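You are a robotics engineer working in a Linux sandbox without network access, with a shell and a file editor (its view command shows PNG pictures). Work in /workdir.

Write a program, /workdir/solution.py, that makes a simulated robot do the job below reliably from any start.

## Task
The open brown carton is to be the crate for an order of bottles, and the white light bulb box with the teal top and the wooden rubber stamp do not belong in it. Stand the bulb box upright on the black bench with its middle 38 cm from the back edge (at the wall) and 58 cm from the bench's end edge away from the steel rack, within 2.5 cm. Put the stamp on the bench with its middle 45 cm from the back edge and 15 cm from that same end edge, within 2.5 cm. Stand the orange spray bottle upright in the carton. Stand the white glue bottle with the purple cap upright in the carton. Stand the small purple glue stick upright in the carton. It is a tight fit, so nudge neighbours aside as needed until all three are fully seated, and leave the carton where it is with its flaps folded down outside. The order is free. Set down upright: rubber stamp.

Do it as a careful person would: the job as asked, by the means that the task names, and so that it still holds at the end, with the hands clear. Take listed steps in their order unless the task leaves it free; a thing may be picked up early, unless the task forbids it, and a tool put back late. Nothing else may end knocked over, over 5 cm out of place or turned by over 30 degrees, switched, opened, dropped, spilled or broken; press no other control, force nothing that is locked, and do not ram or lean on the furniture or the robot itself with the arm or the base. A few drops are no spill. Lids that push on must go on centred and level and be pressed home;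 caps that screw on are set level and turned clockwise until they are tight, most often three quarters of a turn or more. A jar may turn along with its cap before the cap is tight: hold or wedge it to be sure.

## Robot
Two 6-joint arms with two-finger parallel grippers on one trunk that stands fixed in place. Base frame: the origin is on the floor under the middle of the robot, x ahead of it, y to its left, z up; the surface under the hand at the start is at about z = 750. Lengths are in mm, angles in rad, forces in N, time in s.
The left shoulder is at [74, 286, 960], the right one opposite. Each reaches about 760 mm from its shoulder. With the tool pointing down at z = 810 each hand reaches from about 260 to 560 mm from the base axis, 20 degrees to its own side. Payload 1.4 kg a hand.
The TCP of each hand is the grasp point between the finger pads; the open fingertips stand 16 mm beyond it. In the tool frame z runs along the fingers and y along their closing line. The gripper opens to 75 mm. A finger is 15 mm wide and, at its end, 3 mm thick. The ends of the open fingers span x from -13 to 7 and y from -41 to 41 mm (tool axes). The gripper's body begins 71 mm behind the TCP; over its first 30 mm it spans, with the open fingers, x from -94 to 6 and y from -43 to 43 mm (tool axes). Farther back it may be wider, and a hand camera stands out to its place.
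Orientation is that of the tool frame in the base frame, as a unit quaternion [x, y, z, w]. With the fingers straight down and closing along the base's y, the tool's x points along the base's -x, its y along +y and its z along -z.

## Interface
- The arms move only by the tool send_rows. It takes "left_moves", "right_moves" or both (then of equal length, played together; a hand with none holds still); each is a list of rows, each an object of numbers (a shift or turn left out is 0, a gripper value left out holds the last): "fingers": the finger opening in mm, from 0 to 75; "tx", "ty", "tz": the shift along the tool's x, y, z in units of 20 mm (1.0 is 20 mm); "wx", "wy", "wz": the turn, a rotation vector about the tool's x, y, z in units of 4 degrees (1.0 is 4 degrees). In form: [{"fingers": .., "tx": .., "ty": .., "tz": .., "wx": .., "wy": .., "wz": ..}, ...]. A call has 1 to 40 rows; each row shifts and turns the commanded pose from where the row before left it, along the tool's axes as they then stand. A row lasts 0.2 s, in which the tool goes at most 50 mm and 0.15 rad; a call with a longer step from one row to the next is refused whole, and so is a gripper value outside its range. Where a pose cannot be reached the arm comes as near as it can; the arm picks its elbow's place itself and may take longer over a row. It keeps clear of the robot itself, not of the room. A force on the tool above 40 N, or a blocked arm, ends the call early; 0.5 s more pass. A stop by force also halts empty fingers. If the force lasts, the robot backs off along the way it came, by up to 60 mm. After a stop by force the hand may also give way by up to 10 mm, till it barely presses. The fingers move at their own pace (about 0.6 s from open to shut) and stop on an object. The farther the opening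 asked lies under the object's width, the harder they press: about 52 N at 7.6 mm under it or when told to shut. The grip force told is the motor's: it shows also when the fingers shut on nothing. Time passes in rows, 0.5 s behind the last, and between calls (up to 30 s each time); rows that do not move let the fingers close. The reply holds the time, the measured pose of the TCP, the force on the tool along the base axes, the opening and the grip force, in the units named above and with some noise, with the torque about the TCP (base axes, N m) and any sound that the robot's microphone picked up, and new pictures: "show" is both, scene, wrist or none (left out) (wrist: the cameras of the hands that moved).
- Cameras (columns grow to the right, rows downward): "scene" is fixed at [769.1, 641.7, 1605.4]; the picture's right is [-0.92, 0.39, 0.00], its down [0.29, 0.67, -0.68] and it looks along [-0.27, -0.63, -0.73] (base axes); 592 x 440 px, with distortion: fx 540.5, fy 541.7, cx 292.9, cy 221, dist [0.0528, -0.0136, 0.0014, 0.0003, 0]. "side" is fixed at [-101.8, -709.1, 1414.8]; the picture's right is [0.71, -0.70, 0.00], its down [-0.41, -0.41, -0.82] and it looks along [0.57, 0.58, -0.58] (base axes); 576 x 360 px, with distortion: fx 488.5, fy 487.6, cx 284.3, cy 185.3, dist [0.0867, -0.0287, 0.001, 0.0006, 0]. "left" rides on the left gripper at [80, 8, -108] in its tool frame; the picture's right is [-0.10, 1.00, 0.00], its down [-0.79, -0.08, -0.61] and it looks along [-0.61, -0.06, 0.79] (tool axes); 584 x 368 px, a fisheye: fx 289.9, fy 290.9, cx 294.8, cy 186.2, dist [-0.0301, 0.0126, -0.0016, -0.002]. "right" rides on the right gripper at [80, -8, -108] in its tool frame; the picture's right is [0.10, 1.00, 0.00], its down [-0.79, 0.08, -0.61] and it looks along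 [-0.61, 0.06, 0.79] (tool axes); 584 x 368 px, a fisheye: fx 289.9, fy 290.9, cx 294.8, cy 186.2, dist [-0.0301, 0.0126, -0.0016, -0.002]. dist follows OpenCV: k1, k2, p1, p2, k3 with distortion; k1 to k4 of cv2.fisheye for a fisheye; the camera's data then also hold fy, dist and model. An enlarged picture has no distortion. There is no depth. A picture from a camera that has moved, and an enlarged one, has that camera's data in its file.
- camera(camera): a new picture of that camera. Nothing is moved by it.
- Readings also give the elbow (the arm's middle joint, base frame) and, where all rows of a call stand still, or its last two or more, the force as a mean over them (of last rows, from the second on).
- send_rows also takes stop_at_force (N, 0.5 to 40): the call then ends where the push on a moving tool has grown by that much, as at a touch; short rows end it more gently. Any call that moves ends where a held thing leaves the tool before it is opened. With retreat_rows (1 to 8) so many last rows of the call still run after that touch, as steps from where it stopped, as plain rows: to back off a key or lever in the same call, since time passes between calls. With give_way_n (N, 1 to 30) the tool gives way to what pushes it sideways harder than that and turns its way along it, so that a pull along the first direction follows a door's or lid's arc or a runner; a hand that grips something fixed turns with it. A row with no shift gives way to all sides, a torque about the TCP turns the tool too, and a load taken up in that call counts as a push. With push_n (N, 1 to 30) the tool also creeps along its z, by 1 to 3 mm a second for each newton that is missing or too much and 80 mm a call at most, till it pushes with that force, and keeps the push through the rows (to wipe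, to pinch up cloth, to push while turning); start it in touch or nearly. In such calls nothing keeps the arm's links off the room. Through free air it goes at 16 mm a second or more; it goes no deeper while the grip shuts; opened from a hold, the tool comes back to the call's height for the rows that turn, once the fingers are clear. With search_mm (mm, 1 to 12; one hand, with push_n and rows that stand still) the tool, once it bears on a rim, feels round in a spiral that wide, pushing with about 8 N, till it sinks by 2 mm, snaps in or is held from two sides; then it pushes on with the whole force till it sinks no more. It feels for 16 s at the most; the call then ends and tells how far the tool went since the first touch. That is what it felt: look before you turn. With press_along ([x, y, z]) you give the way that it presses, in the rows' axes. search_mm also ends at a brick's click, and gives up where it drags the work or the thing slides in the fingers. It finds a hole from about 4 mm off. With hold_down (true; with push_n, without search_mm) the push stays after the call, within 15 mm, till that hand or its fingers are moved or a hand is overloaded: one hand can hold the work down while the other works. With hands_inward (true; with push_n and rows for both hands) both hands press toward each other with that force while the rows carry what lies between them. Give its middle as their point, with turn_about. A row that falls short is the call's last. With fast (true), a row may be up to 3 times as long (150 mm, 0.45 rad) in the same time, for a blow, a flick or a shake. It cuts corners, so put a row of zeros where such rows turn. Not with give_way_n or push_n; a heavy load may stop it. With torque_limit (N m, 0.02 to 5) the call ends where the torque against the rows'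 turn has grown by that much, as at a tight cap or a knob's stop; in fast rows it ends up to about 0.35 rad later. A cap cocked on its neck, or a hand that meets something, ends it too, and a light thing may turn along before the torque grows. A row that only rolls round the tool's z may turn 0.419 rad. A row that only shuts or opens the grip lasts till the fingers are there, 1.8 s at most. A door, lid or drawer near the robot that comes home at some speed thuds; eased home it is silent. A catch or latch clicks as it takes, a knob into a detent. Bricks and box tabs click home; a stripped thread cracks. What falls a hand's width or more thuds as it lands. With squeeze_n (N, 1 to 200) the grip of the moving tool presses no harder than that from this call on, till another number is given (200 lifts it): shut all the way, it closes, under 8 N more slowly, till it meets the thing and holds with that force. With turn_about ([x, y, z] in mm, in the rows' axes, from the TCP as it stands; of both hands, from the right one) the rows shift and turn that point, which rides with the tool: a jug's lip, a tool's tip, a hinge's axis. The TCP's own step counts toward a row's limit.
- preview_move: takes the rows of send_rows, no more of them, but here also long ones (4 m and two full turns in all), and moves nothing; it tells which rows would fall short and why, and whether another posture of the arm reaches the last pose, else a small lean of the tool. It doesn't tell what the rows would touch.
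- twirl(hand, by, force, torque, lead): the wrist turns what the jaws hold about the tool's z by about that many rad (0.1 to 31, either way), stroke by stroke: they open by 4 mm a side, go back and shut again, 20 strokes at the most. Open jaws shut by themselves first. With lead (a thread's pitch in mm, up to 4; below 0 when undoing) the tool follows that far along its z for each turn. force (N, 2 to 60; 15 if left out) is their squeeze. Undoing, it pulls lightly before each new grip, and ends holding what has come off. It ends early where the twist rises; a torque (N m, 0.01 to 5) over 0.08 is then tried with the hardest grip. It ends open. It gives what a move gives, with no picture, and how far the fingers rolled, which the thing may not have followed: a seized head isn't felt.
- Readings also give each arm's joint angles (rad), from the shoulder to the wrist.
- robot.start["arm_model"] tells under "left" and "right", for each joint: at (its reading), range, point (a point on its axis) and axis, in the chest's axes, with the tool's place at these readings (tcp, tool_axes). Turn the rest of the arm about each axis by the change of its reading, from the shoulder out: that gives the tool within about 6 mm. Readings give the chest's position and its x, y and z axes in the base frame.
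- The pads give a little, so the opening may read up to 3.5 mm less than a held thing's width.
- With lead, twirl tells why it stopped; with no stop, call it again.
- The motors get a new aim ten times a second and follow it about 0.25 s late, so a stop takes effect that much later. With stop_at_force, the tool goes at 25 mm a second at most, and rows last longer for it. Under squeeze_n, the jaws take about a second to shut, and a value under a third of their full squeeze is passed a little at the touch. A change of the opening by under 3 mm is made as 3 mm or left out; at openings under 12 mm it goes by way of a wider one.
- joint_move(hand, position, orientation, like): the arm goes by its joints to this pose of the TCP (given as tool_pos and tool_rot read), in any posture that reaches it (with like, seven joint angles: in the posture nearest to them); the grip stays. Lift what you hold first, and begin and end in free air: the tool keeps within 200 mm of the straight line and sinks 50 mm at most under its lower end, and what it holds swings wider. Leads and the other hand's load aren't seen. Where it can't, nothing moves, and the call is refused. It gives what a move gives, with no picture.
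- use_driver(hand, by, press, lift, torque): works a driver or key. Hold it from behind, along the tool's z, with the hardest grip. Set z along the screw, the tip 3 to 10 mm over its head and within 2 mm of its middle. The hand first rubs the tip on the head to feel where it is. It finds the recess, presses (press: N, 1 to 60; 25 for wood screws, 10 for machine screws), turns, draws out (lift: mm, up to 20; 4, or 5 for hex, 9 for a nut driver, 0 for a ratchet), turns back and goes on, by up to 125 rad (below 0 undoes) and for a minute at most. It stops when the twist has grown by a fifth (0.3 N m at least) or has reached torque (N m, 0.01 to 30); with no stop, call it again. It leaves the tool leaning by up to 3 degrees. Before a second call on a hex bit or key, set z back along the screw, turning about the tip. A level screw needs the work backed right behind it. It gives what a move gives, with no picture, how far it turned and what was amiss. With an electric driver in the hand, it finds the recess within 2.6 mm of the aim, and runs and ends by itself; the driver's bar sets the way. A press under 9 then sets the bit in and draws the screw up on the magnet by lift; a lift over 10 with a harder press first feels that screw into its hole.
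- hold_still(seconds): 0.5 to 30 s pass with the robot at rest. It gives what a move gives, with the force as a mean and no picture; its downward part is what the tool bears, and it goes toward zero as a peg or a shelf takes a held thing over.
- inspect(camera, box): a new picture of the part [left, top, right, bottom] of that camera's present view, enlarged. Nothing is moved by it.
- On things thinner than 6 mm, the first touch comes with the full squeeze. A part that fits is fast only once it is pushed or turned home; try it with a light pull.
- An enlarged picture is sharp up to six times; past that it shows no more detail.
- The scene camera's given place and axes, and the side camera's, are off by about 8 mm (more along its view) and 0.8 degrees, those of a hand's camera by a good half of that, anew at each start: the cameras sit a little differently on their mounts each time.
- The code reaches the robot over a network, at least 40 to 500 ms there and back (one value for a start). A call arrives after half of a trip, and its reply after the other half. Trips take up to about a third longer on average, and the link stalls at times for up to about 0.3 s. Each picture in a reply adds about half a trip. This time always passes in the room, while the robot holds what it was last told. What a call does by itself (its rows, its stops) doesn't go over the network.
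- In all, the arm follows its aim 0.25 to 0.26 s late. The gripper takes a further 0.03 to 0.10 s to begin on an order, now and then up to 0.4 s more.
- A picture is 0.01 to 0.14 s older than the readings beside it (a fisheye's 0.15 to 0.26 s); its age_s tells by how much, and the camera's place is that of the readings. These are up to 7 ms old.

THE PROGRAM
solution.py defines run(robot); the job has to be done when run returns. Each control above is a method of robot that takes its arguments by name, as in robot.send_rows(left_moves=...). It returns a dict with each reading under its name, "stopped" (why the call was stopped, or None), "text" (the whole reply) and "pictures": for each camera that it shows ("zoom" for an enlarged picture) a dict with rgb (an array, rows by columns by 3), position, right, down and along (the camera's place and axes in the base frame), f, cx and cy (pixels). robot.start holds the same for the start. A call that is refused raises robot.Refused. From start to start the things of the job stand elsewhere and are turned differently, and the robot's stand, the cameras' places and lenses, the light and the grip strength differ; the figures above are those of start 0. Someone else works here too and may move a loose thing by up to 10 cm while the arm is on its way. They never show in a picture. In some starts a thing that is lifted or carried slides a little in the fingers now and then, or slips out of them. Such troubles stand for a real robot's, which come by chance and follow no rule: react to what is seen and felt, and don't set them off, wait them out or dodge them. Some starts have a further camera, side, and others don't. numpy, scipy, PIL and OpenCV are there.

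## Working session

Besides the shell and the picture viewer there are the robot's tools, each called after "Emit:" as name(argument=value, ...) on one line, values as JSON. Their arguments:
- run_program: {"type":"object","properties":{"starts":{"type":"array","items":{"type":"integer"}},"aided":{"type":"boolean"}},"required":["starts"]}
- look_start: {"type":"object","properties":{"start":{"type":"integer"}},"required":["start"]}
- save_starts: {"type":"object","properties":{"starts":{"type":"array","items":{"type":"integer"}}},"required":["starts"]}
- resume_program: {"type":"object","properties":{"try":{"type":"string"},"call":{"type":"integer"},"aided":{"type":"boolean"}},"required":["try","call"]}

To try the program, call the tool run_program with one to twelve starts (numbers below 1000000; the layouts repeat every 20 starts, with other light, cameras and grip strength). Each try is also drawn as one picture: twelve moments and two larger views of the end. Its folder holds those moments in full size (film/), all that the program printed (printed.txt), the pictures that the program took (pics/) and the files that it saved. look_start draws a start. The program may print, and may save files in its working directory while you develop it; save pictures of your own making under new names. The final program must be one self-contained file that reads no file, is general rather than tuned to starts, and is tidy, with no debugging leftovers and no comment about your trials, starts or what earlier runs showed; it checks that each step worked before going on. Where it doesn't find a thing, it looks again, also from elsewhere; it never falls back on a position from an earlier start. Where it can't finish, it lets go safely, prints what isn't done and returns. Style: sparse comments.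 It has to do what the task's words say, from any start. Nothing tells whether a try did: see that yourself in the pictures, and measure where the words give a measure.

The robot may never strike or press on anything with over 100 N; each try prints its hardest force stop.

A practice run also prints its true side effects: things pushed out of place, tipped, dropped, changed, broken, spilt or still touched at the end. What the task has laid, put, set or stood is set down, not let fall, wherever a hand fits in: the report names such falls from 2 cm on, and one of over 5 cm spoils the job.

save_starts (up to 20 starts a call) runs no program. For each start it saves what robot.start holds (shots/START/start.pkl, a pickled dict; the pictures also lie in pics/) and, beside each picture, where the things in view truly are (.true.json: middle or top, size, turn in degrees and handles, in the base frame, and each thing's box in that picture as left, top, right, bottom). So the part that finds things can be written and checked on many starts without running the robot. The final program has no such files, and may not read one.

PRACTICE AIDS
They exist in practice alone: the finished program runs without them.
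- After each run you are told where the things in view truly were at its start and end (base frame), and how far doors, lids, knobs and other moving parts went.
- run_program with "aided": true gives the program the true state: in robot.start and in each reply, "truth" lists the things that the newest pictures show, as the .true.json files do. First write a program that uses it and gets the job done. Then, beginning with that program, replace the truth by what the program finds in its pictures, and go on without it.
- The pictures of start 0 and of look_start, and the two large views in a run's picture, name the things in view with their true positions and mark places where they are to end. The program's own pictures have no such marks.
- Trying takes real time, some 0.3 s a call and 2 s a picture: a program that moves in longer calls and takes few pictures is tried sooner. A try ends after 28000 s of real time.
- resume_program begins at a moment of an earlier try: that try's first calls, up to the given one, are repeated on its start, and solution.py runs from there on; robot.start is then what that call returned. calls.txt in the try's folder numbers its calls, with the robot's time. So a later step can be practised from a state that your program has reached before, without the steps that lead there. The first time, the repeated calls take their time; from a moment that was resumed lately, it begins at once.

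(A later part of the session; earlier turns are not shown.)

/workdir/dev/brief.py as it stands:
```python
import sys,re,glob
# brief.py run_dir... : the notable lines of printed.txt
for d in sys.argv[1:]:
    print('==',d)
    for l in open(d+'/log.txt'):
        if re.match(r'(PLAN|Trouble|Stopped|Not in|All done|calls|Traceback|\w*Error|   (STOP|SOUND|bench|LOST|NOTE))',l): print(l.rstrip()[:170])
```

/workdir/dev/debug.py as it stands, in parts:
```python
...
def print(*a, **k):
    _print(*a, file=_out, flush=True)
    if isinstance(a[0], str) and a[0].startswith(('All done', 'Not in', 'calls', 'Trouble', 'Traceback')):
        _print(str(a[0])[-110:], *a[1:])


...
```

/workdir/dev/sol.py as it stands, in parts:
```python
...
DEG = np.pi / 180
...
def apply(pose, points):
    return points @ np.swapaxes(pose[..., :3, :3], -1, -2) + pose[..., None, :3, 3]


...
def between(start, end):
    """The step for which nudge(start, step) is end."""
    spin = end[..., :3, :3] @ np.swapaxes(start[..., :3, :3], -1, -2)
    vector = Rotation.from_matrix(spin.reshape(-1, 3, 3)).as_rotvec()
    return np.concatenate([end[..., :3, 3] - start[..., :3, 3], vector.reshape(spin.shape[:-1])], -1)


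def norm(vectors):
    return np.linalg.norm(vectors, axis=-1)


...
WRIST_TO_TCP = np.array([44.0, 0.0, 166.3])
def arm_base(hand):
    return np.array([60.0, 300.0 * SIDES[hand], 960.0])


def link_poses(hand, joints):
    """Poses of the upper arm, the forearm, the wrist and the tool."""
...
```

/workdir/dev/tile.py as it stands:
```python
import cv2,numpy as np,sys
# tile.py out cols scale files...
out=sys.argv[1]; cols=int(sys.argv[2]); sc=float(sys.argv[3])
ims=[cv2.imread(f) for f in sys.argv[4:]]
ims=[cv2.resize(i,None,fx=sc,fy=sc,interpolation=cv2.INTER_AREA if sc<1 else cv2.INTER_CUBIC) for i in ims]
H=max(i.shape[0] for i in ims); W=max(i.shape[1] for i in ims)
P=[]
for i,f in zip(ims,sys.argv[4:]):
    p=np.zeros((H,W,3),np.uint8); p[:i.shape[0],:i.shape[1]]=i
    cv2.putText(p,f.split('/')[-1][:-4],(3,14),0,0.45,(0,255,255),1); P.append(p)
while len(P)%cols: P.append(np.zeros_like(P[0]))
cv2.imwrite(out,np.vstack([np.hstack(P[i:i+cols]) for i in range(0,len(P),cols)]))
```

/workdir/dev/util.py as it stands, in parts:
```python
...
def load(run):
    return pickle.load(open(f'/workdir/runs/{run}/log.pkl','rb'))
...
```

```bash
cd /workdir && python dev/brief.py runs/015_start87 runs/015_start99 runs/015_start104 runs/015_start84
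```

```text
== runs/015_start87
   NOTE cameras ['scene', 'right', 'left', 'side'] ['scene', 'right', 'left']
   bench 575.0 402.0 0.5 scores 30.3 22.6
   NOTE drills {'tip': [np.str_('spray'), np.str_('box')], 'move': [np.str_('stamp'), np.str_('glue')]}
PLAN box left parks 4.6 5.3 tilt 15 [  0.   0. 103.] [413. 239. 750.] 0
   NOTE tipping box [423. 237. 804.]
Trouble: drill: dropped.
PLAN stamp left  2.4 1.0 tilt 25 [ 0.  0. 62.] [612. 351. 750.] 0
PLAN stick right parks 0.8 6.2 tilt 64 [ 0.  0. 76.] [ 506. -120.  750.] 0
PLAN stick left  0.5 3.3 tilt 48 [ 0.  0. 76.] [511.  88. 753.] 0
PLAN glue right  0.4 1.6 tilt 40 [ -2.   1. 143.] [455.  65. 753.] 0
PLAN spray left  0.4 1.7 tilt 45 [  0.   0. 209.] [514. 124. 753.] 0
   NOTE tipping spray [398. 342. 791.]
Trouble: drill: dropped.
PLAN spray left  6.7 3.7 tilt 80 [  0.   0. 147.] [505. 127. 753.] 0
Trouble: the spray bottle has moved.
PLAN box left parks 4.0 8.8 tilt 70 [-0. -6. 88.] [471. 390. 750.] 0
PLAN box left  1.6 1.3 tilt 65 [ 0. 12. 88.] [685. -79. 750.] 0
Not in place: spray bottle.
calls 367 pics 200 t 748 cpu 94
== runs/015_start99
   NOTE cameras ['scene', 'right', 'left', 'side'] ['scene', 'right', 'left']
   bench 565.9999999999999 405.0 -0.25 scores 30.6 21.4
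   NOTE drills {'tip': [np.str_('glue'), np.str_('stick')], 'move': [np.str_('spray'), np.str_('stamp')]}
PLAN box right parks 5.8 4.4 tilt 25 [ -0.  -6. 103.] [ 564. -234.  750.] 0
PLAN stamp left  3.0 2.4 tilt 25 [ 0.  0. 62.] [647. 326. 750.] 0
PLAN box right  1.0 0.8 tilt 55 [ 0.  0. 88.] [ 715. -105.  750.] 0
PLAN stick right parks 0.4 6.7 tilt 48 [ 0.  0. 76.] [ 535. -144.  750.] 0
   NOTE tipping stick [ 640. -129.  783.]
Trouble: drill: dropped.
PLAN stick right parks 3.2 9.7 tilt 60 [ 0. 10. 86.] [416. 217. 750.] 0
PLAN stick left  0.5 3.4 tilt 40 [ 0.  0. 76.] [540.  47. 753.] 0
PLAN glue right  0.4 1.9 tilt 48 [ -1.   2. 143.] [563. 110. 753.] 0
   NOTE tipping glue [ 427. -221.  795.]
   SOUND ['heard: thud']
Trouble: drill: dropped.
   NOTE belief moved spray 46
PLAN spray left  0.5 2.8 tilt 45 [  0.   0. 209.] [498.  38. 753.] 0
Trouble: the spray bottle has moved.
PLAN spray left  0.4 2.8 tilt 45 [  0.   0. 209.] [501.  40. 753.] 0
Not in place: glue bottle.
calls 456 pics 239 t 1100 cpu 96
== runs/015_start104
   NOTE cameras ['scene', 'right', 'left', 'side'] ['scene', 'right', 'left', 'side']
   bench 569.0 402.0 0.0 scores 34.7 32.3
   NOTE drills {'tip': [np.str_('spray'), np.str_('stick')], 'move': [np.str_('glue'), np.str_('box')]}
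PLAN box right  6.3 1.6 tilt 40 [  0.  12. 103.] [ 678. -174.  750.] 0
PLAN stamp left  2.4 1.2 tilt 25 [ 0.  0. 62.] [608. 256. 750.] 0
PLAN stick right  0.3 2.9 tilt 40 [ 0.  0. 76.] [502. -16. 753.] 0
   NOTE tipping stick [ 582. -120.  783.]
Trouble: drill: dropped.
PLAN stick right parks 3.5 9.1 tilt 40 [ 0.  8. 59.] [ 498. -244.  750.] 0
PLAN stick right  0.5 5.1 tilt 40 [ 0.  0. 76.] [507. -17. 753.] 0
   NOTE belief moved glue 89
PLAN glue right  0.3 1.6 tilt 32 [ -0.  -2. 144.] [453. -25. 753.] 0
Trouble: the glue bottle has moved.
PLAN glue right  0.4 1.5 tilt 32 [ -0.  -2. 144.] [456. -28. 753.] 0
PLAN spray right  5.7 2.8 tilt 65 [  0.   0. 209.] [513.  34. 753.] 0
   STOP stopped in row 39 (right hand): the arm was blocked; the commanded pose is now the measured one [] 23.7
Trouble: stopped in row 39 (right hand): the arm was blocked; the commanded pose is now the measured one.
   STOP stopped in row 10 (right hand): the arm was blocked; the commanded pose is now the measured one [] 23.4
Trouble: stopped in row 10 (right hand): the arm was blocked; the commanded pose is now the measured one.
Trouble: the hand was held up.
   STOP None ["right hand out of reach, approached as far as the arm can: row 1 (row 1: the arm can't take that pose from this posture; short by 31.0 mm and 0.105 rad)"] 
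Trouble: a pose was out of reach.
All done.
calls 448 pics 276 t 712 cpu 93
== runs/015_start84
   NOTE cameras ['scene', 'right', 'left', 'side'] ['scene', 'right', 'left']
   bench 569.0 402.0 -0.25 scores 37.1 33.7
   NOTE drills {'tip': [np.str_('glue'), np.str_('stick')], 'move': [np.str_('spray'), np.str_('stamp')]}
PLAN box right  7.4 1.4 tilt 40 [  0.  12. 103.] [ 667. -179.  750.] 0
PLAN stamp left  2.3 1.4 tilt 25 [ 0.  0. 62.] [599. 252. 750.] 0
PLAN stick right  0.3 3.4 tilt 40 [ 0.  0. 76.] [488. -23. 753.] 0
   NOTE tipping stick [ 563. -125.  783.]
Trouble: drill: dropped.
PLAN stick right parks 23.4 8.5 tilt 60 [ 3. 10. 86.] [ 517. -218.  750.] 0
PLAN stick right  0.4 4.7 tilt 40 [ 0.  0. 76.] [458.  21. 753.] 0
PLAN glue right  0.4 1.5 tilt 32 [ -1.   1. 144.] [433. -30. 753.] 0
   STOP stopped in row 8 (right hand): the held thing left the tool; the commanded pose is now the measured one [] 8.4
Trouble: stopped in row 8 (right hand): the held thing left the tool; the commanded pose is now the measured one.
   STOP stopped in row 5 (right hand): the held thing left the tool; the commanded pose is now the measured one [] 0.0
Trouble: stopped in row 5 (right hand): the held thing left the tool; the commanded pose is now the measured one.
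PLAN glue right  2.4 1.6 tilt 80 [  1.   5. 142.] [433. -30. 753.] 0
   NOTE belief moved spray 46
PLAN spray left  2.1 2.2 tilt 55 [  0.   0. 209.] [495.  27. 753.] 0
Trouble: the spray bottle has moved.
PLAN spray right  5.0 2.6 tilt 65 [  0.   0. 209.] [495.  26. 753.] 0
All done.
calls 390 pics 219 t 762 cpu 95
```

```bash
cd /workdir && awk '/PLAN spray/{f=1} f' runs/015_start104/log.txt | cut -c1-230 | head -130; cat dev/show.sh
```

```text
PLAN spray right  5.7 2.8 tilt 65 [  0.   0. 209.] [513.  34. 753.] 0
   look ['scene', 'side', 'right'] {'carton': 0.93, 'stamp': 0.92, 'spray': 0.82}
   #60 call 341 t=570 carton@[480.   0.] 45.0 off [10.5  6. ] | spray [ 0.8  0.3 -0.1] y-0 l0.1/0
   glide miss [ 0.6  0.6 -2.3] bias [-0.34 -0.72  1.26 -0.56 -0.33 -0.43]
   look ['scene', 'side', 'right'] {'carton': 0.9, 'stamp': 0.92, 'spray': 0.84}
   #61 call 347 t=575 carton@[480.   0.] 45.0 off [10.5  6.1] | spray [ 0.9  0.2 -0.1] y-0 l0.1/0
   glide miss [1.7 0.6 0. ] bias [-0.4  -0.43  0.77 -0.39 -0.35 -0.35]
   look ['scene', 'side', 'right'] {'carton': 0.91, 'stamp': 0.9, 'spray': 0.86}
   #62 call 351 t=578 carton@[480.   0.] 45.0 off [10.5  6.1] | spray [ 1.   0.2 -0.1] y0 l0.1/0
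   shut 23.7
   look ['scene', 'side', 'right'] {'carton': 0.93, 'stamp': 0.87, 'glue': 0.15}
   held 0.88
   guess glue [455. -26. 753.] -59 0 share 0.72 score 0.39
   guess glue [455. -26. 753.] -59 0 share 0.76 score 0.41
   guess glue [455. -20. 753.] 112 0 share 0.73 score 0.4
   guess glue [456. -26. 753.] 158 0 share 0.75 score 0.41
   guess glue [451. -25. 753.] 68 0 share 0.73 score 0.39
   guess glue [451. -26. 753.] 23 0 share 0.6 score 0.32
   guess glue [ 300. -159.  771.] 135 90 share 0.14 score 0.01
   guess glue [ 419. -202.  771.] 180 90 share 0.2 score 0.02
   guess glue [919. 240. 750.] 135 0 share 0.13 score 0.03
   guess glue [572. 161. 771.] -45 90 share 0.18 score 0.0
   #63 call 359 t=587 carton@[480.   0.] 45.0 off [10.7  6.1] | spray [1.1 0.8 0.3] y0 l0.7/1
   STOP stopped in row 39 (right hand): the arm was blocked; the commanded pose is now the measured one [] 23.7
Trouble: stopped in row 39 (right hand): the arm was blocked; the commanded pose is now the measured one.
   look ['scene', 'side', 'right'] {'carton': 0.92, 'stamp': 0.91}
   held 0.81
   #64 call 363 t=598 carton@[480.   0.] 45.0 off [10.7  6.1] | spray [ 2.4  0.1 -0.3] y0 l27.1/27
   STOP stopped in row 10 (right hand): the arm was blocked; the commanded pose is now the measured one [] 23.4
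Trouble: stopped in row 10 (right hand): the arm was blocked; the commanded pose is now the measured one.
   look ['scene', 'side', 'right'] {'carton': 0.93, 'stamp': 0.93, 'glue': 0.57}
   held 0.83
   #65 call 367 t=602 carton@[480.   0.] 45.0 off [10.7  6.2] | spray [ 1.3  0.7 -0.8] y-0 l21.9/22
   look ['scene', 'side', 'right'] {'carton': 0.91, 'stamp': 0.88, 'glue': 0.47}
   held 0.84
   guess glue [453. -28. 754.] -58 1 share 0.78 score 0.41
   guess glue [453. -28. 754.] -58 1 share 0.78 score 0.41
   guess glue [453. -27. 753.] 0 0 share 0.77 score 0.41
   guess glue [453. -28. 753.] 45 0 share 0.65 score 0.37
   guess glue [454. -33. 753.] 112 0 share 0.77 score 0.41
   guess glue [453. -27. 753.] 158 0 share 0.78 score 0.42
   guess glue [532. 195. 771.] -45 90 share 0.11 score 0.03
   guess glue [919. 240. 750.] 135 0 share 0.15 score 0.04
   guess glue [405. 234. 771.] 23 90 share 0.1 score 0.02
   guess glue [914. 239. 750.] 90 0 share 0.13 score 0.03
   #66 call 373 t=606 carton@[480.   0.] 45.0 off [10.7  6.2] | spray [ 1.   0.2 -0.8] y-0 l19.3/19
   look ['scene', 'side', 'right'] {'carton': 0.9, 'stamp': 0.87, 'glue': 0.36}
   held 0.85
   guess glue [454. -27. 754.] -58 0 share 0.77 score 0.48
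   guess glue [454. -27. 754.] -58 0 share 0.77 score 0.48
   guess glue [454. -20. 753.] 112 0 share 0.72 score 0.46
   guess glue [456. -26. 753.] 158 0 share 0.77 score 0.48
   guess glue [450. -26. 753.] 68 0 share 0.7 score 0.44
   guess glue [451. -26. 753.] 0 0 share 0.77 score 0.48
   guess glue [ 445. -214.  775.] 180 90 share 0.2 score 0.03
   guess glue [ 493. -186.  775.] -158 90 share 0.13 score 0.01
   guess glue [ 381. -213.  771.] 158 90 share 0.14 score 0.01
   guess glue [583. -42. 775.] -90 90 share 0.13 score 0.01
   #67 call 379 t=610 carton@[480.   0.] 45.0 off [10.7  6.1] | spray [ 0.9  0.1 -0.6] y1 l17.8/18
   look ['scene', 'side', 'right'] {'carton': 0.88, 'box': 0.95, 'stamp': 0.91, 'stick': 0.64, 'glue': 0.7}
   held 0.88
   #68 call 384 t=622 carton@[480.   0.] 45.0 off [10.6  6.1] | spray [ 0.2  0.2 -1. ] y-1 l3.8/4
   glide miss [ 0.8  0.2 21.7] bias [-0.62 -2.    2.   -2.   -0.74 -0.8 ]
Trouble: the hand was held up.
   look ['scene', 'side', 'right'] {'carton': 0.88, 'box': 0.95, 'stamp': 0.92, 'stick': 0.82, 'glue': 0.74}
   held 0.88
   #69 call 392 t=634 carton@[480.   0.] 45.0 off [10.6  6. ] | spray [-0.1  0.3 -1. ] y-0 l3.4/3
   look ['scene', 'side', 'right'] {'carton': 0.88, 'box': 0.95, 'stamp': 0.92, 'stick': 0.68, 'glue': 0.7}
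   held 0.87
   #70 call 396 t=638 carton@[480.   0.] 45.0 off [10.7  6. ] | spray [-0.2 -1.  -1. ] y-1 l7.2/7
   look ['scene', 'side', 'right'] {'carton': 0.86, 'box': 0.95, 'stamp': 0.89, 'stick': 0.74, 'glue': 0.71}
   held 0.85
   #71 call 400 t=640 carton@[480.   0.] 45.0 off [10.7  6. ] | spray [-0.6 -0.1 -1.2] y-0 l8.0/8
   STOP None ["right hand out of reach, approached as far as the arm can: row 1 (row 1: the arm can't take that pose from this posture; short by 31.0 mm and 0.105 rad)"] 23.7
Trouble: a pose was out of reach.
   look ['scene', 'side', 'right'] {'carton': 0.86, 'box': 0.96, 'stamp': 0.91, 'stick': 0.67, 'glue': 0.69}
   held 0.85
   #72 call 404 t=642 carton@[480.   0.] 45.0 off [10.7  5.9] | spray [ 0.1 -0.3 -1.2] y-0 l8.3/8
   look ['scene', 'side', 'right'] {'carton': 0.88, 'box': 0.96, 'stamp': 0.89, 'stick': 0.63, 'glue': 0.72}
   held 0.86
   #73 call 408 t=651 carton@[480.   0.] 45.0 off [10.7  6. ] | spray [ 0.2  0.  -1.2] y-1 l0.5/0
   glide miss [-2.2 -0.5 -0.9] bias [-1.   -1.26 -0.14 -1.15 -1.09 -0.48]
   look ['scene', 'side', 'right'] {'carton': 0.86, 'box': 0.96, 'stamp': 0.88, 'stick': 0.69, 'glue': 0.67}
   held 0.87
   #74 call 415 t=658 carton@[480.   0.] 45.0 off [10.7  6. ] | spray [ 0.4 -0.8 -1.4] y-1 l0.2/0
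   glide miss [-1.2 -1.   1.9] bias [-1.   -0.74 -1.03 -0.88 -1.18 -0.47]
   look ['scene', 'side', 'right'] {'carton': 0.9, 'box': 0.97, 'stamp': 0.88, 'stick': 0.87, 'glue': 0.79}
   held 0.89
   #75 call 421 t=664 carton@[480.   0.] 45.0 off [10.7  5.9] | spray [-0.5 -0.7 -1.8] y-1 l0.1/0
   glide miss [0.5 2.1 1.5] bias [-1.16 -0.49 -1.85 -0.71 -1.2  -0.42]
   look ['scene', 'side', 'right'] {'carton': 0.93, 'box': 0.94, 'stamp': 0.92, 'stick': 0.9, 'glue': 0.8}
   held 0.87
   #76 call 426 t=670 carton@[480.   0.] 45.0 off [10.8  5.9] | spray [ 0.5 -0.1 -1. ] y-1 l0.4/0
   look ['scene', 'side', 'right'] {'carton': 0.9, 'box': 0.94, 'stamp': 0.9, 'stick': 0.83, 'glue': 0.84}
   held 0.9
   #77 call 431 t=674 carton@[480.   0.] 45.0 off [10.9  5.8] | spray [ 0.1 -0.  -1.5] y-1 l0.3/1
   down [ 3.6  0.6 -0.6] -0.8 0.4
   look ['scene', 'side', 'right'] {'carton': 0.91, 'box': 0.93, 'stamp': 0.86, 'stick': 0.84, 'glue': 0.78, 'spray': 0.92}
   #78 call 437 t=682 carton@[480.   0.] 45.0 off [10.8  5.8] | spray [ 0.1 -0.8 -1. ] y-0 l0.1/0
   look ['scene', 'side', 'left', 'right'] {'carton': 0.85, 'box': 0.87, 'stamp': 0.85, 'glue': 0.88, 'spray': 0.86}
   #79 call 443 t=693 carton@[480.   0.] 45.0 off [10.7  5.7] | box [-1.3 -1.1  0.2] y0 l0.1/0 | stamp [-0.  -0.5 -0.9] y2 l0.0/0 | stick [-1.3  0.5 -0.1] y0 l0.3/0 | glue [ 0.   0.4 -0.1] y1 l0.3/0 | spray [ 0.1 -0.6 -0.9] y-0 l0
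   guess stick [503. -17. 754.] -164 0 share 0 score 0.0
   guess stick [503. -17. 754.] -164 0 share 0 score 0.0
   guess stick [507.  66. 762.] 90 90 share 0.4 score -0.01
   guess stick [513. -30. 753.] 0 0 share 0 score 0.0
   guess stick [575.  48. 766.] -90 90 share 0.31 score 0.01
   guess stick [533.  16. 762.] 158 90 share 0.06 score 0.0
   guess stick [527. -28. 766.] -158 90 share 0 score 0.0
   guess stick [569.  18. 766.] -112 90 share 0 score 0.0
   guess stick [419.  14. 766.] 112 90 share 0.27 score 0.0
   guess stick [514.  29. 762.] 135 90 share 0.05 score 0.0
   look ['scene', 'side', 'right'] {'carton': 0.88, 'box': 0.87, 'stamp': 0.88, 'stick': 0.88, 'glue': 0.87, 'spray': 0.77}
   #80 call 447 t=703 carton@[480.   0.] 45.0 off [10.6  5.8] | box [-1.3 -1.3  0.2] y0 l0.1/0 | stamp [ 0.  -0.5 -0.9] y2 l0.0/0 | stick [-1.2  0.  -0.1] y0 l0.3/0 | glue [ 0.3  0.3 -0.1] y1 l0.3/0 | spray [ 0.1 -0.8 -0.9] y-1 l0
All done.
calls 448 pics 276 t 712 cpu 93
#!/bin/sh
# show.sh run from to : compact log
sed -n "$2,$3p" /workdir/runs/$1/log.txt | sed 's/carton@.*off \[[^]]*\] *//; s/np.float64//g; s/bias .*//; s/'"'"'//g' | cut -c1-${4:-170}
```

```bash
cd /workdir && ls runs/015_start104 | head -20; sed -n '358,405p' runs/015_start104/calls.txt | cut -c1-200; cat > /tmp/mv.py <<'E'
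import sys,pickle; sys.path.insert(0,'/workdir/dev')
from util import *
M=pickle.load(open(f'/workdir/runs/{sys.argv[1]}/moves.pkl','rb'))
for m in M:
    if int(sys.argv[2])<=m['call']<=int(sys.argv[3]):
        T=link_poses(m['hand'],m['joints'])[-1]
        print(m['call'],m['hand'][0],'q',(m['joints']/DEG).round(0),'aim-q',((m['aim']-m['joints'])/DEG).round(1),'cmd-q',((m['command']-m['joints'])/DEG).round(1),T[:3,3].round(),m['weight'])
E
python /tmp/mv.py 015_start104 340 430
```

```text
calls.txt
film
film.png
log.pkl
log.txt
look001.jpg
look002.jpg
look003.jpg
look004.jpg
look005.jpg
look006.jpg
look007.jpg
look008.jpg
look009.jpg
look010.jpg
look011.jpg
look012.jpg
look013.jpg
look014.jpg
look015.jpg
358 587.7 s camera
359 587.8 s camera
360 598.5 s send_rows
361 598.6 s inspect
362 598.7 s inspect
363 598.9 s camera
364 602.3 s send_rows
365 602.4 s inspect
366 602.5 s inspect
367 602.7 s camera
368 605.6 s send_rows
369 605.7 s inspect
370 605.8 s inspect
371 605.9 s camera
372 606.2 s camera
373 606.4 s camera
374 610.2 s send_rows
375 610.3 s inspect
376 610.4 s inspect
377 610.5 s camera
378 610.8 s camera
379 611.0 s camera
380 618.1 s send_rows
381 622.3 s send_rows
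382 622.4 s inspect
383 622.5 s inspect
384 622.6 s camera
385 625.9 s send_rows
386 627.9 s send_rows
387 629.7 s send_rows
388 631.7 s send_rows
389 633.5 s send_rows
390 633.6 s inspect
391 633.7 s inspect
392 633.8 s camera
393 637.6 s send_rows
394 637.6 s inspect
395 637.8 s inspect
396 637.9 s camera
397 639.8 s send_rows
398 639.9 s inspect
399 640.0 s inspect
400 640.1 s camera
401 641.8 s send_rows
402 641.9 s inspect
403 642.0 s inspect
404 642.1 s camera
405 651.2 s send_rows
342 r q [49. 49. 54. 14. 69. -4.] aim-q [ 0.1 -1.   1.1 -0.3  0.2 -0.1] cmd-q [ 0.1 -0.3  1.6 -1.3 -0.   0.1] [450. 231. 987.] 0.0
343 r q [49. 49. 56. 14. 69. -4.] aim-q [ 0.  -0.5 -0.1  0.3  0.1 -0. ] cmd-q [ 0.1 -1.8  1.8 -1.   0.  -0.2] [448. 230. 985.] 0.0
344 r q [49. 48. 56. 14. 69. -4.] aim-q [ 0.   0.4 -0.4  0.3  0.1 -0. ] cmd-q [ 0.1 -1.3  1.1  0.   0.1 -0.3] [447. 229. 993.] 0.0
348 r q [50. 54. 52. 12. 70. -4.] aim-q [-0.1  0.5 -0.8  0.3 -0.   0.1] cmd-q [ 0.   0.5  0.1 -0.8  0.   0.3] [452. 248. 959.] 0.0
354 r q [50. 57. 34. 26. 71. -4.] aim-q [-0.  -1.   2.5 -1.6  0.1  0.1] cmd-q [-0.  -3.1  1.1 -7.  -0.9 -0.3] [ 452.  250. 1011.] 5.4
368 r q [ 54.  42.  73.   1.  72. -24.] aim-q [ 0.1 -2.8  0.4 -2.6  0.1 -0. ] cmd-q [ -0.4  -7.2  -0.4 -10.5  -0.3  -1.7] [407. 240. 965.] 5.4
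374 r q [ 54.  42.  64.  12.  72. -23.] aim-q [-0.  -1.4  1.5 -3.   0.1 -0.4] cmd-q [ -0.5  -6.7   1.2 -10.9  -0.3  -1.9] [404. 238. 993.] 5.4
380 r q [ 47.  36.  44.  26. 109.   8.] aim-q [-0.2 -6.3  8.4 -5.4 -0.6 -0.1] cmd-q [ -0.9 -11.8   8.2 -14.9  -0.1   0.4] [ 519.  118. 1164.] 5.4
381 r q [ 45.  32.  56.  40. 131.  29.] aim-q [-0.1 -4.4  4.6 -3.7  0.1 -0.2] cmd-q [ -1.   -9.6   5.3 -10.6   1.2   0.2] [ 510.   27. 1088.] 5.4
385 r q [ 45.  32.  60.  37. 130.  29.] aim-q [-0.1 -4.5  4.7 -4.2 -0.4  0.2] cmd-q [ -1.1  -9.7   5.6 -11.5   0.2  -0.6] [ 513.   26. 1075.] 5.4
386 r q [ 45.  31.  60.  37. 129.  29.] aim-q [ 0.1 -4.3  4.4 -4.1  0.3 -0.3] cmd-q [ -1.   -9.4   5.4 -11.7   0.4  -0. ] [ 513.   26. 1075.] 5.4
387 r q [ 45.  32.  59.  37. 129.  29.] aim-q [-0.  -5.3  5.3 -4.5 -0.   0.2] cmd-q [ -0.6 -10.4   6.4 -12.2   1.   -0.6] [ 514.   27. 1071.] 5.4
388 r q [ 45.  32.  60.  36. 129.  29.] aim-q [-0.1 -4.5  4.1 -3.3 -0.2 -0.1] cmd-q [ -0.7  -9.7   5.3 -11.1   0.7  -0. ] [ 514.   27. 1073.] 5.4
389 r q [ 45.  31.  61.  35. 129.  29.] aim-q [-0.  -4.   3.2 -2.6  0.1  0. ] cmd-q [ -1.   -9.2   4.4 -10.4   0.3  -0.3] [ 513.   27. 1073.] 5.4
393 r q [ 45.  40.  41.  50. 129.  29.] aim-q [ 0.1 -5.9  6.6 -4.4 -0.   0.3] cmd-q [ -1.   -8.9   6.2 -10.2   0.4  -0.4] [ 520.   33. 1085.] 5.4
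397 r q [ 45.  50.  17.  64. 129.  28.] aim-q [ -0.2 -11.5  21.2 -12.3   0.1   0.1] cmd-q [ -0.4 -16.4  21.3 -18.    1.2  -0.7] [ 519.   36. 1104.] 5.4
405 r q [ 45.  28.  62.  36. 129.  29.] aim-q [-0.3  0.6 -1.6  0.4 -0.3 -0.4] cmd-q [-1.1 -4.5 -0.8 -7.1  0.1 -0.2] [ 503.   24. 1102.] 5.4
409 r q [ 45.  27.  65.  33. 129.  29.] aim-q [-0.1  0.5 -1.1  0.2 -0.1  0.4] cmd-q [-1.4 -4.1 -1.2 -6.8  0.1 -0.2] [ 505.   23. 1092.] 5.4
410 r q [ 45.  27.  66.  32. 129.  29.] aim-q [ 0.1  0.4 -1.8  0.8 -0.1  0.4] cmd-q [-1.3 -1.8 -3.2 -5.5 -0.   0.4] [ 506.   22. 1087.] 5.4
411 r q [ 45.  28.  65.  33. 129.  29.] aim-q [-0.1 -0.4 -0.6 -0.3 -0.1 -0.2] cmd-q [-1.2 -2.4 -2.8 -5.9 -0.1  0.1] [ 506.   24. 1085.] 5.4
412 r q [ 45.  28.  64.  33. 129.  29.] aim-q [ 0.1 -0.2  0.3  0.2 -0.1  0.2] cmd-q [-1.3 -4.5 -2.3 -6.6 -0.1 -0.2] [ 509.   25. 1095.] 5.4
416 r q [ 45.  25.  79.  20. 129.  29.] aim-q [-0.1  0.8 -0.9  0.2 -0.2  0. ] cmd-q [-1.3 -3.6 -2.  -6.5 -0.2  0.1] [ 506.   21. 1043.] 5.4
417 r q [ 45.  26.  79.  20. 129.  29.] aim-q [ 0.1  0.2 -0.5 -0.2 -0.1 -0.3] cmd-q [-1.3 -1.5 -3.4 -5.9 -0.3 -0.1] [ 507.   21. 1039.] 5.4
418 r q [ 45.  26.  78.  20. 129.  29.] aim-q [ 0.  -0.3 -0.   0.5  0.2  0.3] cmd-q [-1.  -1.9 -3.3 -6.  -0.1 -0. ] [ 509.   25. 1040.] 5.4
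422 r q [ 45.  28.  91.   6. 129.  29.] aim-q [-0.3  0.3 -0.9  0.2 -0.   0.1] cmd-q [-1.1 -1.5 -2.9 -6.1  0.4  0.2] [505.  24. 973.] 5.4
423 r q [ 45.  28.  90.   6. 129.  29.] aim-q [ 0.1  0.1 -0.4  0.1 -0.  -0. ] cmd-q [-1.4 -1.5 -4.1 -5.5  0.3  0.1] [508.  23. 975.] 5.4
427 r q [ 45.  29.  92.   3. 129.  29.] aim-q [ 0.1 -0.2  0.8 -0.5  0.1  0. ] cmd-q [-1.1 -1.7 -2.1 -6.7  0.1 -0. ] [510.  25. 961.] 5.4
```

```bash
cd /workdir && cat > /tmp/lk.py <<'E'
import sys; sys.path.insert(0,'/workdir/dev')
from util import *
for e in load(sys.argv[1]):
    if int(sys.argv[2])<=e['n']<=int(sys.argv[3]):
        q=e['views'][0]['joints'][sys.argv[4]]
        print(e['n'],(q/DEG).round(1),link_poses(sys.argv[4],q)[-1][:3,3].round(),{k:(v['centre'],v.get('tilt')) for k,v in e['truth'].items() if k==e['at']})
E
python /tmp/lk.py 015_start104 62 72 right; python dev/tile.py /tmp/t.png 1 0.8 runs/015_start104/look063.jpg runs/015_start104/look064.jpg runs/015_start104/look065.jpg; ls runs/015_start104/film
```

```text
62 [49.9 54.4 51.5 11.6 70.4 -3.9] [452. 248. 959.] {'spray': ([453.0, 244.0, 862.0], 0)}
63 [50.  57.2 34.1 26.3 70.6 -3.9] [ 452.  250. 1011.] {'spray': ([452.0, 245.0, 912.0], 1)}
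64 [ 54.5  44.6  83.5 -24.   72.7 -24.6] [415. 253. 948.] {'spray': ([456.0, 258.0, 860.0], 27)}
65 [ 54.5  42.5  79.8 -11.3  72.4 -23.7] [408. 244. 951.] {'spray': ([441.0, 241.0, 862.0], 22)}
66 [ 54.3  42.3  72.8   0.9  72.3 -23.7] [407. 240. 965.] {'spray': ([435.0, 232.0, 873.0], 19)}
67 [ 54.3  42.3  64.2  12.4  72.2 -23.3] [404. 238. 993.] {'spray': ([430.0, 227.0, 901.0], 18)}
68 [ 45.5  32.3  56.   39.8 130.6  29.3] [ 510.   27. 1088.] {'spray': ([496.0, 26.0, 993.0], 4)}
69 [ 44.9  31.1  61.3  35.2 129.1  29. ] [ 513.   27. 1073.] {'spray': ([499.0, 25.0, 978.0], 3)}
70 [ 44.8  40.2  41.3  49.8 129.1  28.7] [ 520.   33. 1085.] {'spray': ([502.0, 28.0, 992.0], 7)}
71 [ 45.2  50.5  17.1  64.4 129.3  28.5] [ 519.   36. 1104.] {'spray': ([502.0, 28.0, 1011.0], 8)}
72 [ 45.2  50.9  16.4  64.9 129.3  28.3] [ 519.   36. 1103.] {'spray': ([501.0, 27.0, 1010.0], 8)}
00_0s.png
01_44s.png
02_92s.png
03_121s.png
04_183s.png
05_248s.png
06_362s.png
07_466s.png
08_554s.png
09_606s.png
10_692s.png
11_712s.png
```

View /tmp/t.png

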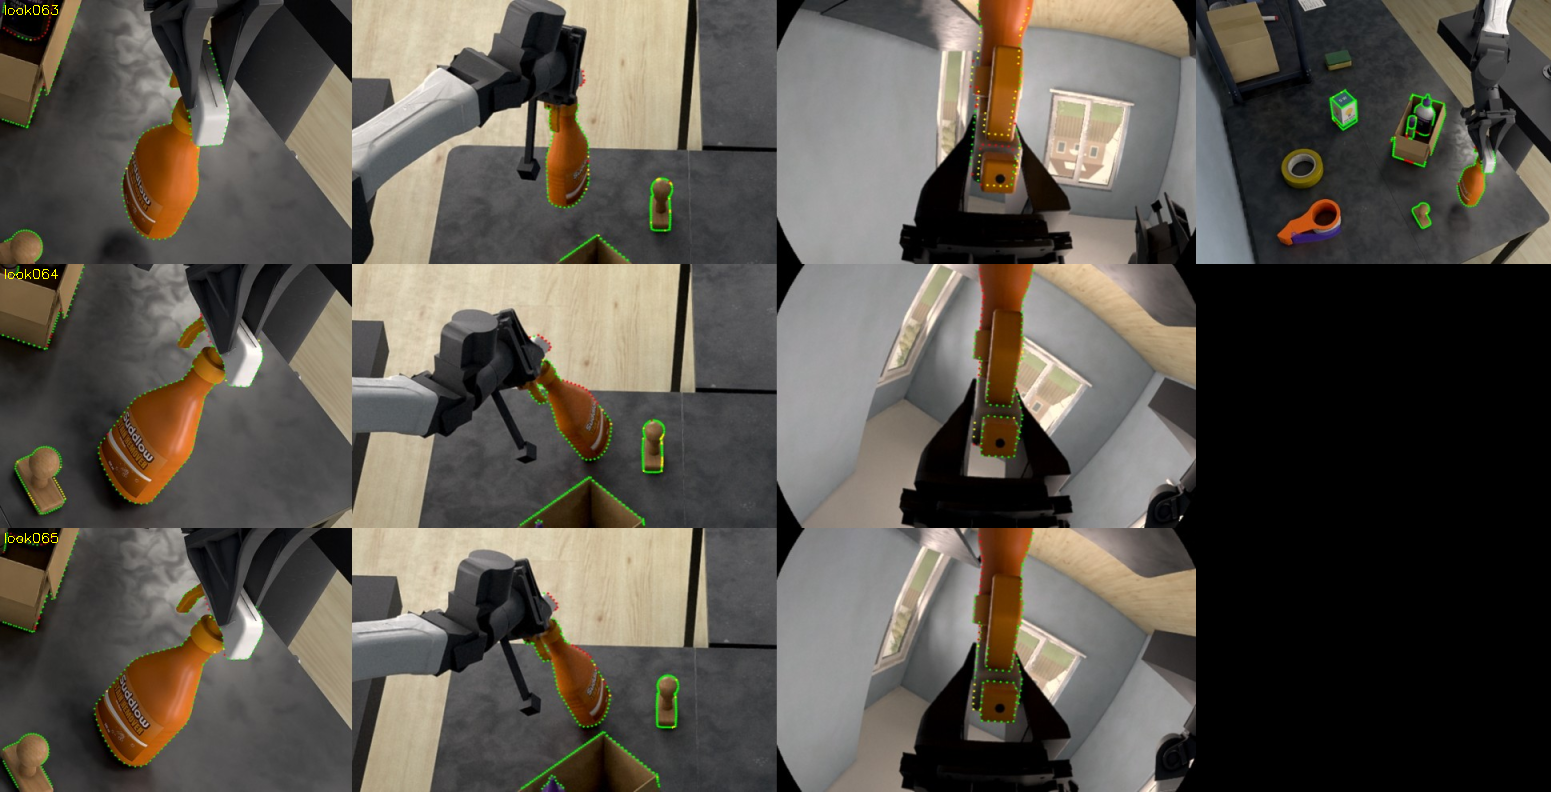

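```bash
cd /workdir && cat > /tmp/lag.py <<'E'
import sys,pickle,glob; sys.path.insert(0,'/workdir/dev')
from util import *
rows=[]
for f in sorted(glob.glob('/workdir/runs/01[0-5]*/moves.pkl')):
    try: M=pickle.load(open(f,'rb'))
    except Exception: continue
    for m in M:
        if m['weight']>4 and 'command' in m:
            d=between(link_poses(m['hand'],m['joints'])[-1],link_poses(m['hand'],m['command'])[-1])
            rows.append((norm(d[:3]),norm(d[3:]),f.split('/')[-2],m['call'],m['hand']))
best={}
for r in rows:
    if r[2] not in best or r[0]>best[r[2]][0]: best[r[2]]=r
for r in sorted(best.values(),reverse=True)[:16]: print('%.0f mm %.3f rad'%r[:2],*r[2:])
print(np.percentile([r[0] for r in best.values()],[10,50,90]))
E
python /tmp/lag.py; grep -l blocked runs/*/log.txt runs/*/printed.txt; awk '/tipping spray/{f=1} f' runs/015_start87/log.txt | cut -c1-200 | grep -v guess | head -24
```

```text
123 mm 0.327 rad 015_start104 368 right
75 mm 0.199 rad 012_start72 386 right
73 mm 0.214 rad 015_start84 349 right
73 mm 0.205 rad 015_start86 263 right
57 mm 0.171 rad 015_start89 422 left
57 mm 0.171 rad 015_start92 238 right
55 mm 0.181 rad 012_start69 402 left
54 mm 0.152 rad 015_start98 407 left
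54 mm 0.190 rad 015_start93 376 left
51 mm 0.160 rad 012_start79 338 left
48 mm 0.150 rad 015_start99 404 left
47 mm 0.125 rad 012_start60 297 right
47 mm 0.153 rad 015_start110 373 right
46 mm 0.165 rad 012_start61 335 left
45 mm 0.152 rad 012_start67 715 left
42 mm 0.128 rad 012_start65 336 right
[35.45 47.56 72.6 ]
runs/010_start46/log.txt
runs/015_start104/log.txt
runs/010_start46/printed.txt
runs/015_start104/printed.txt
   NOTE tipping spray [398. 342. 791.]
Trouble: drill: dropped.
   look ['scene', 'left'] {'carton': 0.7, 'box': 0.93, 'stamp': 0.93, 'spray': 0.15}
   #53 call 283 t=572 carton@[480. 100.] 45.0 off [ 8.3 -0.9] | spray [  61.6 -158.1   93. ] y-171 l0.0/101
   look ['scene', 'left', 'right'] {'carton': 0.87, 'box': 0.89, 'stamp': 0.87, 'stick': 0.92, 'glue': 0.96, 'spray': 0.1}
   #54 call 287 t=581 carton@[480. 100.] 45.0 off [ 8.5 -1.3] | box [-1.7 -0.3 -0.9] y0 l90.1/90 | stamp [-1.4  1.3 -0.7] y1 l0.0/0 | stick [-1.   0.  -0.5] y0 l0.1/0 | glue [-0.   0.1 -0.8] y-0 l0.1/
PLAN spray left  6.7 3.7 tilt 80 [  0.   0. 147.] [505. 127. 753.] 0
   look ['scene', 'left'] {'spray': 0.92}
   #55 call 291 t=598 carton@[480. 100.] 45.0 off [ 8.7 -1.3] | spray [-2.8  0.7  0. ] y1 l101.3/101
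Trouble: the spray bottle has moved.
   look ['scene', 'left', 'right'] {'carton': 0.86, 'box': 0.82, 'stamp': 0.9, 'stick': 0.93, 'glue': 0.96, 'spray': 0.88}
   #56 call 295 t=606 carton@[480. 100.] 45.0 off [ 8.9 -1.3] | box [-2.1 -0.2 -0.9] y0 l90.1/90 | stamp [-1.5  1.2 -0.7] y1 l0.0/0 | stick [-1.1 -0.3 -0.5] y0 l0.2/0 | glue [-0.1  0.1 -0.7] y-0 l0.1/
PLAN box left parks 4.0 8.8 tilt 70 [-0. -6. 88.] [471. 390. 750.] 0
   look ['scene', 'left'] {'carton': 0.72, 'box': 0.81, 'stamp': 0.79, 'glue': 0.86, 'spray': 0.67}
   #57 call 299 t=620 carton@[480. 100.] 45.0 off [ 8.5 -1.3] | box [-2.2 -0.5 -0.9] y0 l90.1/90
   glide miss [ 1.   0.3 -2.3] bias [-0.53  0.18 -0.01 -0.89 -0.15 -0.68]
   look ['scene', 'left'] {'carton': 0.68, 'box': 0.77, 'stamp': 0.72, 'glue': 0.9, 'spray': 0.78}
   #58 call 302 t=625 carton@[480. 100.] 45.0 off [ 8.2 -1.2] | box [-2.2 -0.4 -0.9] y0 l90.1/90
   glide miss [-0.8  0.4 -0.5] bias [-0.55  0.25 -0.01 -0.8  -0.11 -0.6 ]
   look ['scene', 'left'] {'carton': 0.69, 'box': 0.77, 'stamp': 0.53, 'spray': 0.8}
   #59 call 305 t=629 carton@[480. 100.] 45.0 off [ 8.  -1.2] | box [-2.1 -0.3 -0.9] y0 l90.1/90
   shut 58.3
   look ['scene', 'left'] {'carton': 0.7, 'glue': 0.9, 'spray': 0.77}
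   held 0.74
```

```bash
cd /workdir && export OMP_NUM_THREADS=1 OPENBLAS_NUM_THREADS=1 && cat dev/t_plan.py && cat > /tmp/lag2.py <<'E'
import sys,pickle,glob; sys.path.insert(0,'/workdir/dev')
from util import *
for run in ['015_start84','015_start86','015_start89','015_start92','012_start72','012_start69','015_start98','015_start110']:
    M=pickle.load(open(f'/workdir/runs/{run}/moves.pkl','rb')); out=[]
    for m in M:
        if m['weight']>4:
            T=link_poses(m['hand'],m['joints'])[-1]; d=between(T,link_poses(m['hand'],m['command'])[-1])
            load=T[:2,3]; wrist=apply(T,-WRIST_TO_TCP[None])[0,:2]
            sag=5.4*(norm(load-wrist)**2/1e4+1.4*norm(load-arm_base(m['hand'])[:2])**2/8e4)
            out.append('%.0f/%.0f'%(sag,norm(d[:3])))
    print(run,*out)
E
python /tmp/lag2.py; cd dev; (timeout 400 python t_plan.py 4 12 > /tmp/a.txt & timeout 400 python t_plan.py 6 9 > /tmp/b.txt; wait); cat /tmp/a.txt /tmp/b.txt
```

```text
from util import *
sol.DEBUG=False
class R: pass
def desc(p,w):
    loc=inverse(w.state['carton'])@p.leave.pose
    return f"{p.name} {p.hand[0]}{'P' if p.parks else ''} {p.take.cost:.1f}+{p.leave.cost:.1f} t{180-lean(p.grip)/DEG:.0f} z{p.grip[2,3]:.0f}"+(f" [{loc[0,3]:.0f},{loc[1,3]:.0f},{heading(loc)/DEG:.0f}]" if w.in_carton(p.leave.pose[:3,3]) else '')
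for k in map(int,sys.argv[1:]):
    d,T=shot(k); r=R(); r.start=d; job=Job(r); w=job.world
    for n,P in T.items(): w.add(n,P,spread_of(1,1,1,1))
    c=T['carton'][:3,3]; job.world.bench=shift(c[0]+570,c[1]+400,750); job.missing=set()
    if 'stamp' not in T: w.add('stamp',shift(c[0]+21,c[1]+21,753)@turn(Z,np.pi/2),spread_of(1,1,1,1))
    for h,side in SIDES.items(): job.arms[h].joints=POST
    out=[]; t0=time.time()
    for i in range(10):
        p=job.next_plan()
        if p is None: break
        pl=job.planner(p.hand,p.name)
        a=w.joints(p.hand,nudge(p.take.pose,p.take.laden[-1])@p.grip); b=w.joints(p.hand,nudge(p.leave.pose,p.leave.laden[-1])@p.grip)
        r1=job.planner(p.hand).route(POST,w.joints(p.hand,nudge(p.take.pose@p.grip,p.take.bare[-1])),opening_for(p.width,13))
        r2=pl.route(a,b,p.width,p.grip)
        out.append(desc(p,w)+' r'+''.join('X' if r is None else str(len(r)) for r in (r1,r2))); w.state[p.name]=p.leave.pose; job.moves[p.name]+=1
    print(k,' | '.join(out),job.undone() or '',round(time.time()-t0),flush=True)
015_start84 53/58 48/73 37/49 37/52 37/50 38/40 38/37 37/48 37/37 37/44 37/35
015_start86 58/64 50/73 45/57 45/53 45/39 45/40 46/37
015_start89 24/41 35/53 38/47 39/45 38/57 39/44 39/41 39/40
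015_start92 39/44 34/57 27/39 27/40 27/41 27/40 27/33
012_start72 38/61 34/75 25/49 25/51 25/53 25/52 25/52 25/44 26/43
012_start69 24/41 34/55 38/51 39/49 40/46 40/44 40/44
015_start98 13/23 28/47 34/45 34/41 34/44 34/52 34/39 34/52 35/54 35/40 35/38
015_start110 38/44 30/47 25/37 26/37 25/39 26/31 26/29
4 box r 6.7+1.3 t40 z103 r23 | stamp l 1.8+0.9 t25 z62 r33 | stick l 2.2+2.9 t48 z91 [-20,-28,45] r33 | glue r 0.3+1.9 t32 z144 [-36,16,-165] r23 | spray r 5.0+3.2 t65 z209 [40,0,45] r23  22
12 box r 5.3+0.7 t30 z103 r23 | stamp l 1.9+0.9 t25 z62 r23 | stick r 1.0+3.4 t0 z86 [-12,-28,-120] r33 | glue r 0.3+1.8 t24 z144 [-44,4,45] r23 | spray r 1.1+2.2 t45 z209 [40,0,135] r23  10
6 box rP 5.3+4.3 t25 z103 r23 | stamp l 1.8+0.9 t25 z62 r23 | box r 0.9+0.8 t45 z88 r22 | stick r 0.8+4.8 t48 z86 [8,-24,-150] r33 | glue r 0.5+1.6 t48 z143 [48,4,105] r23 | spray r 7.8+2.6 t75 z209 [-36,4,-135] r23  20
9 box rP 5.2+9.4 t25 z103 r23 | stamp l 9.0+1.2 t30 z69 r33 | box r 1.0+11.3 t50 z88 r32 | stick rP 2.8+6.3 t72 z87 r22 | stick r 0.4+3.8 t40 z76 [-4,-28,90] r23 | glue r 0.3+1.5 t32 z144 [-44,0,75] r23 | spray l 0.6+3.3 t55 z209 [40,0,-60] r23  24
```

```bash
cd /workdir && grep -n -B6 -A3 "blocked" runs/010_start46/log.txt | grep -v guess | cut -c1-200 | head -40
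```

```text
344-   #75 call 404 t=639 carton@[479.  48.] 45.0 off [3.1 3.1] | spray [ 1.7  0.2 -0.1] y-0 l0.1/0
345-   shut 23.9
346-   look ['scene', 'side', 'right'] {'carton': 0.64, 'stamp': 0.72, 'stick': 0.76}
347-   held 0.66
348-   held or [np.float64(0.62), np.float64(0.67), np.float64(0.63), np.float64(0.63)]
349-   #76 call 410 t=652 carton@[479.  48.] 45.0 off [3.2 3.1] | spray [ 4.2  1.2 -0. ] y-0 l10.7/11
350:   STOP stopped in row 18 (right hand): the arm was blocked; the commanded pose is now the measured one stopped in row 18 (right hand): the arm was blocked; the commanded pose is now the measured 
351:Trouble: stopped in row 18 (right hand): the arm was blocked; the commanded pose is now the measured one.
352-   look ['scene', 'side', 'right'] {'carton': 0.85, 'box': 0.95, 'stamp': 0.91, 'stick': 0.78, 'glue': 0.91}
353-   held 0.74
354-   held or [np.float64(0.75), np.float64(0.75), np.float64(0.75), np.float64(0.75)]
```

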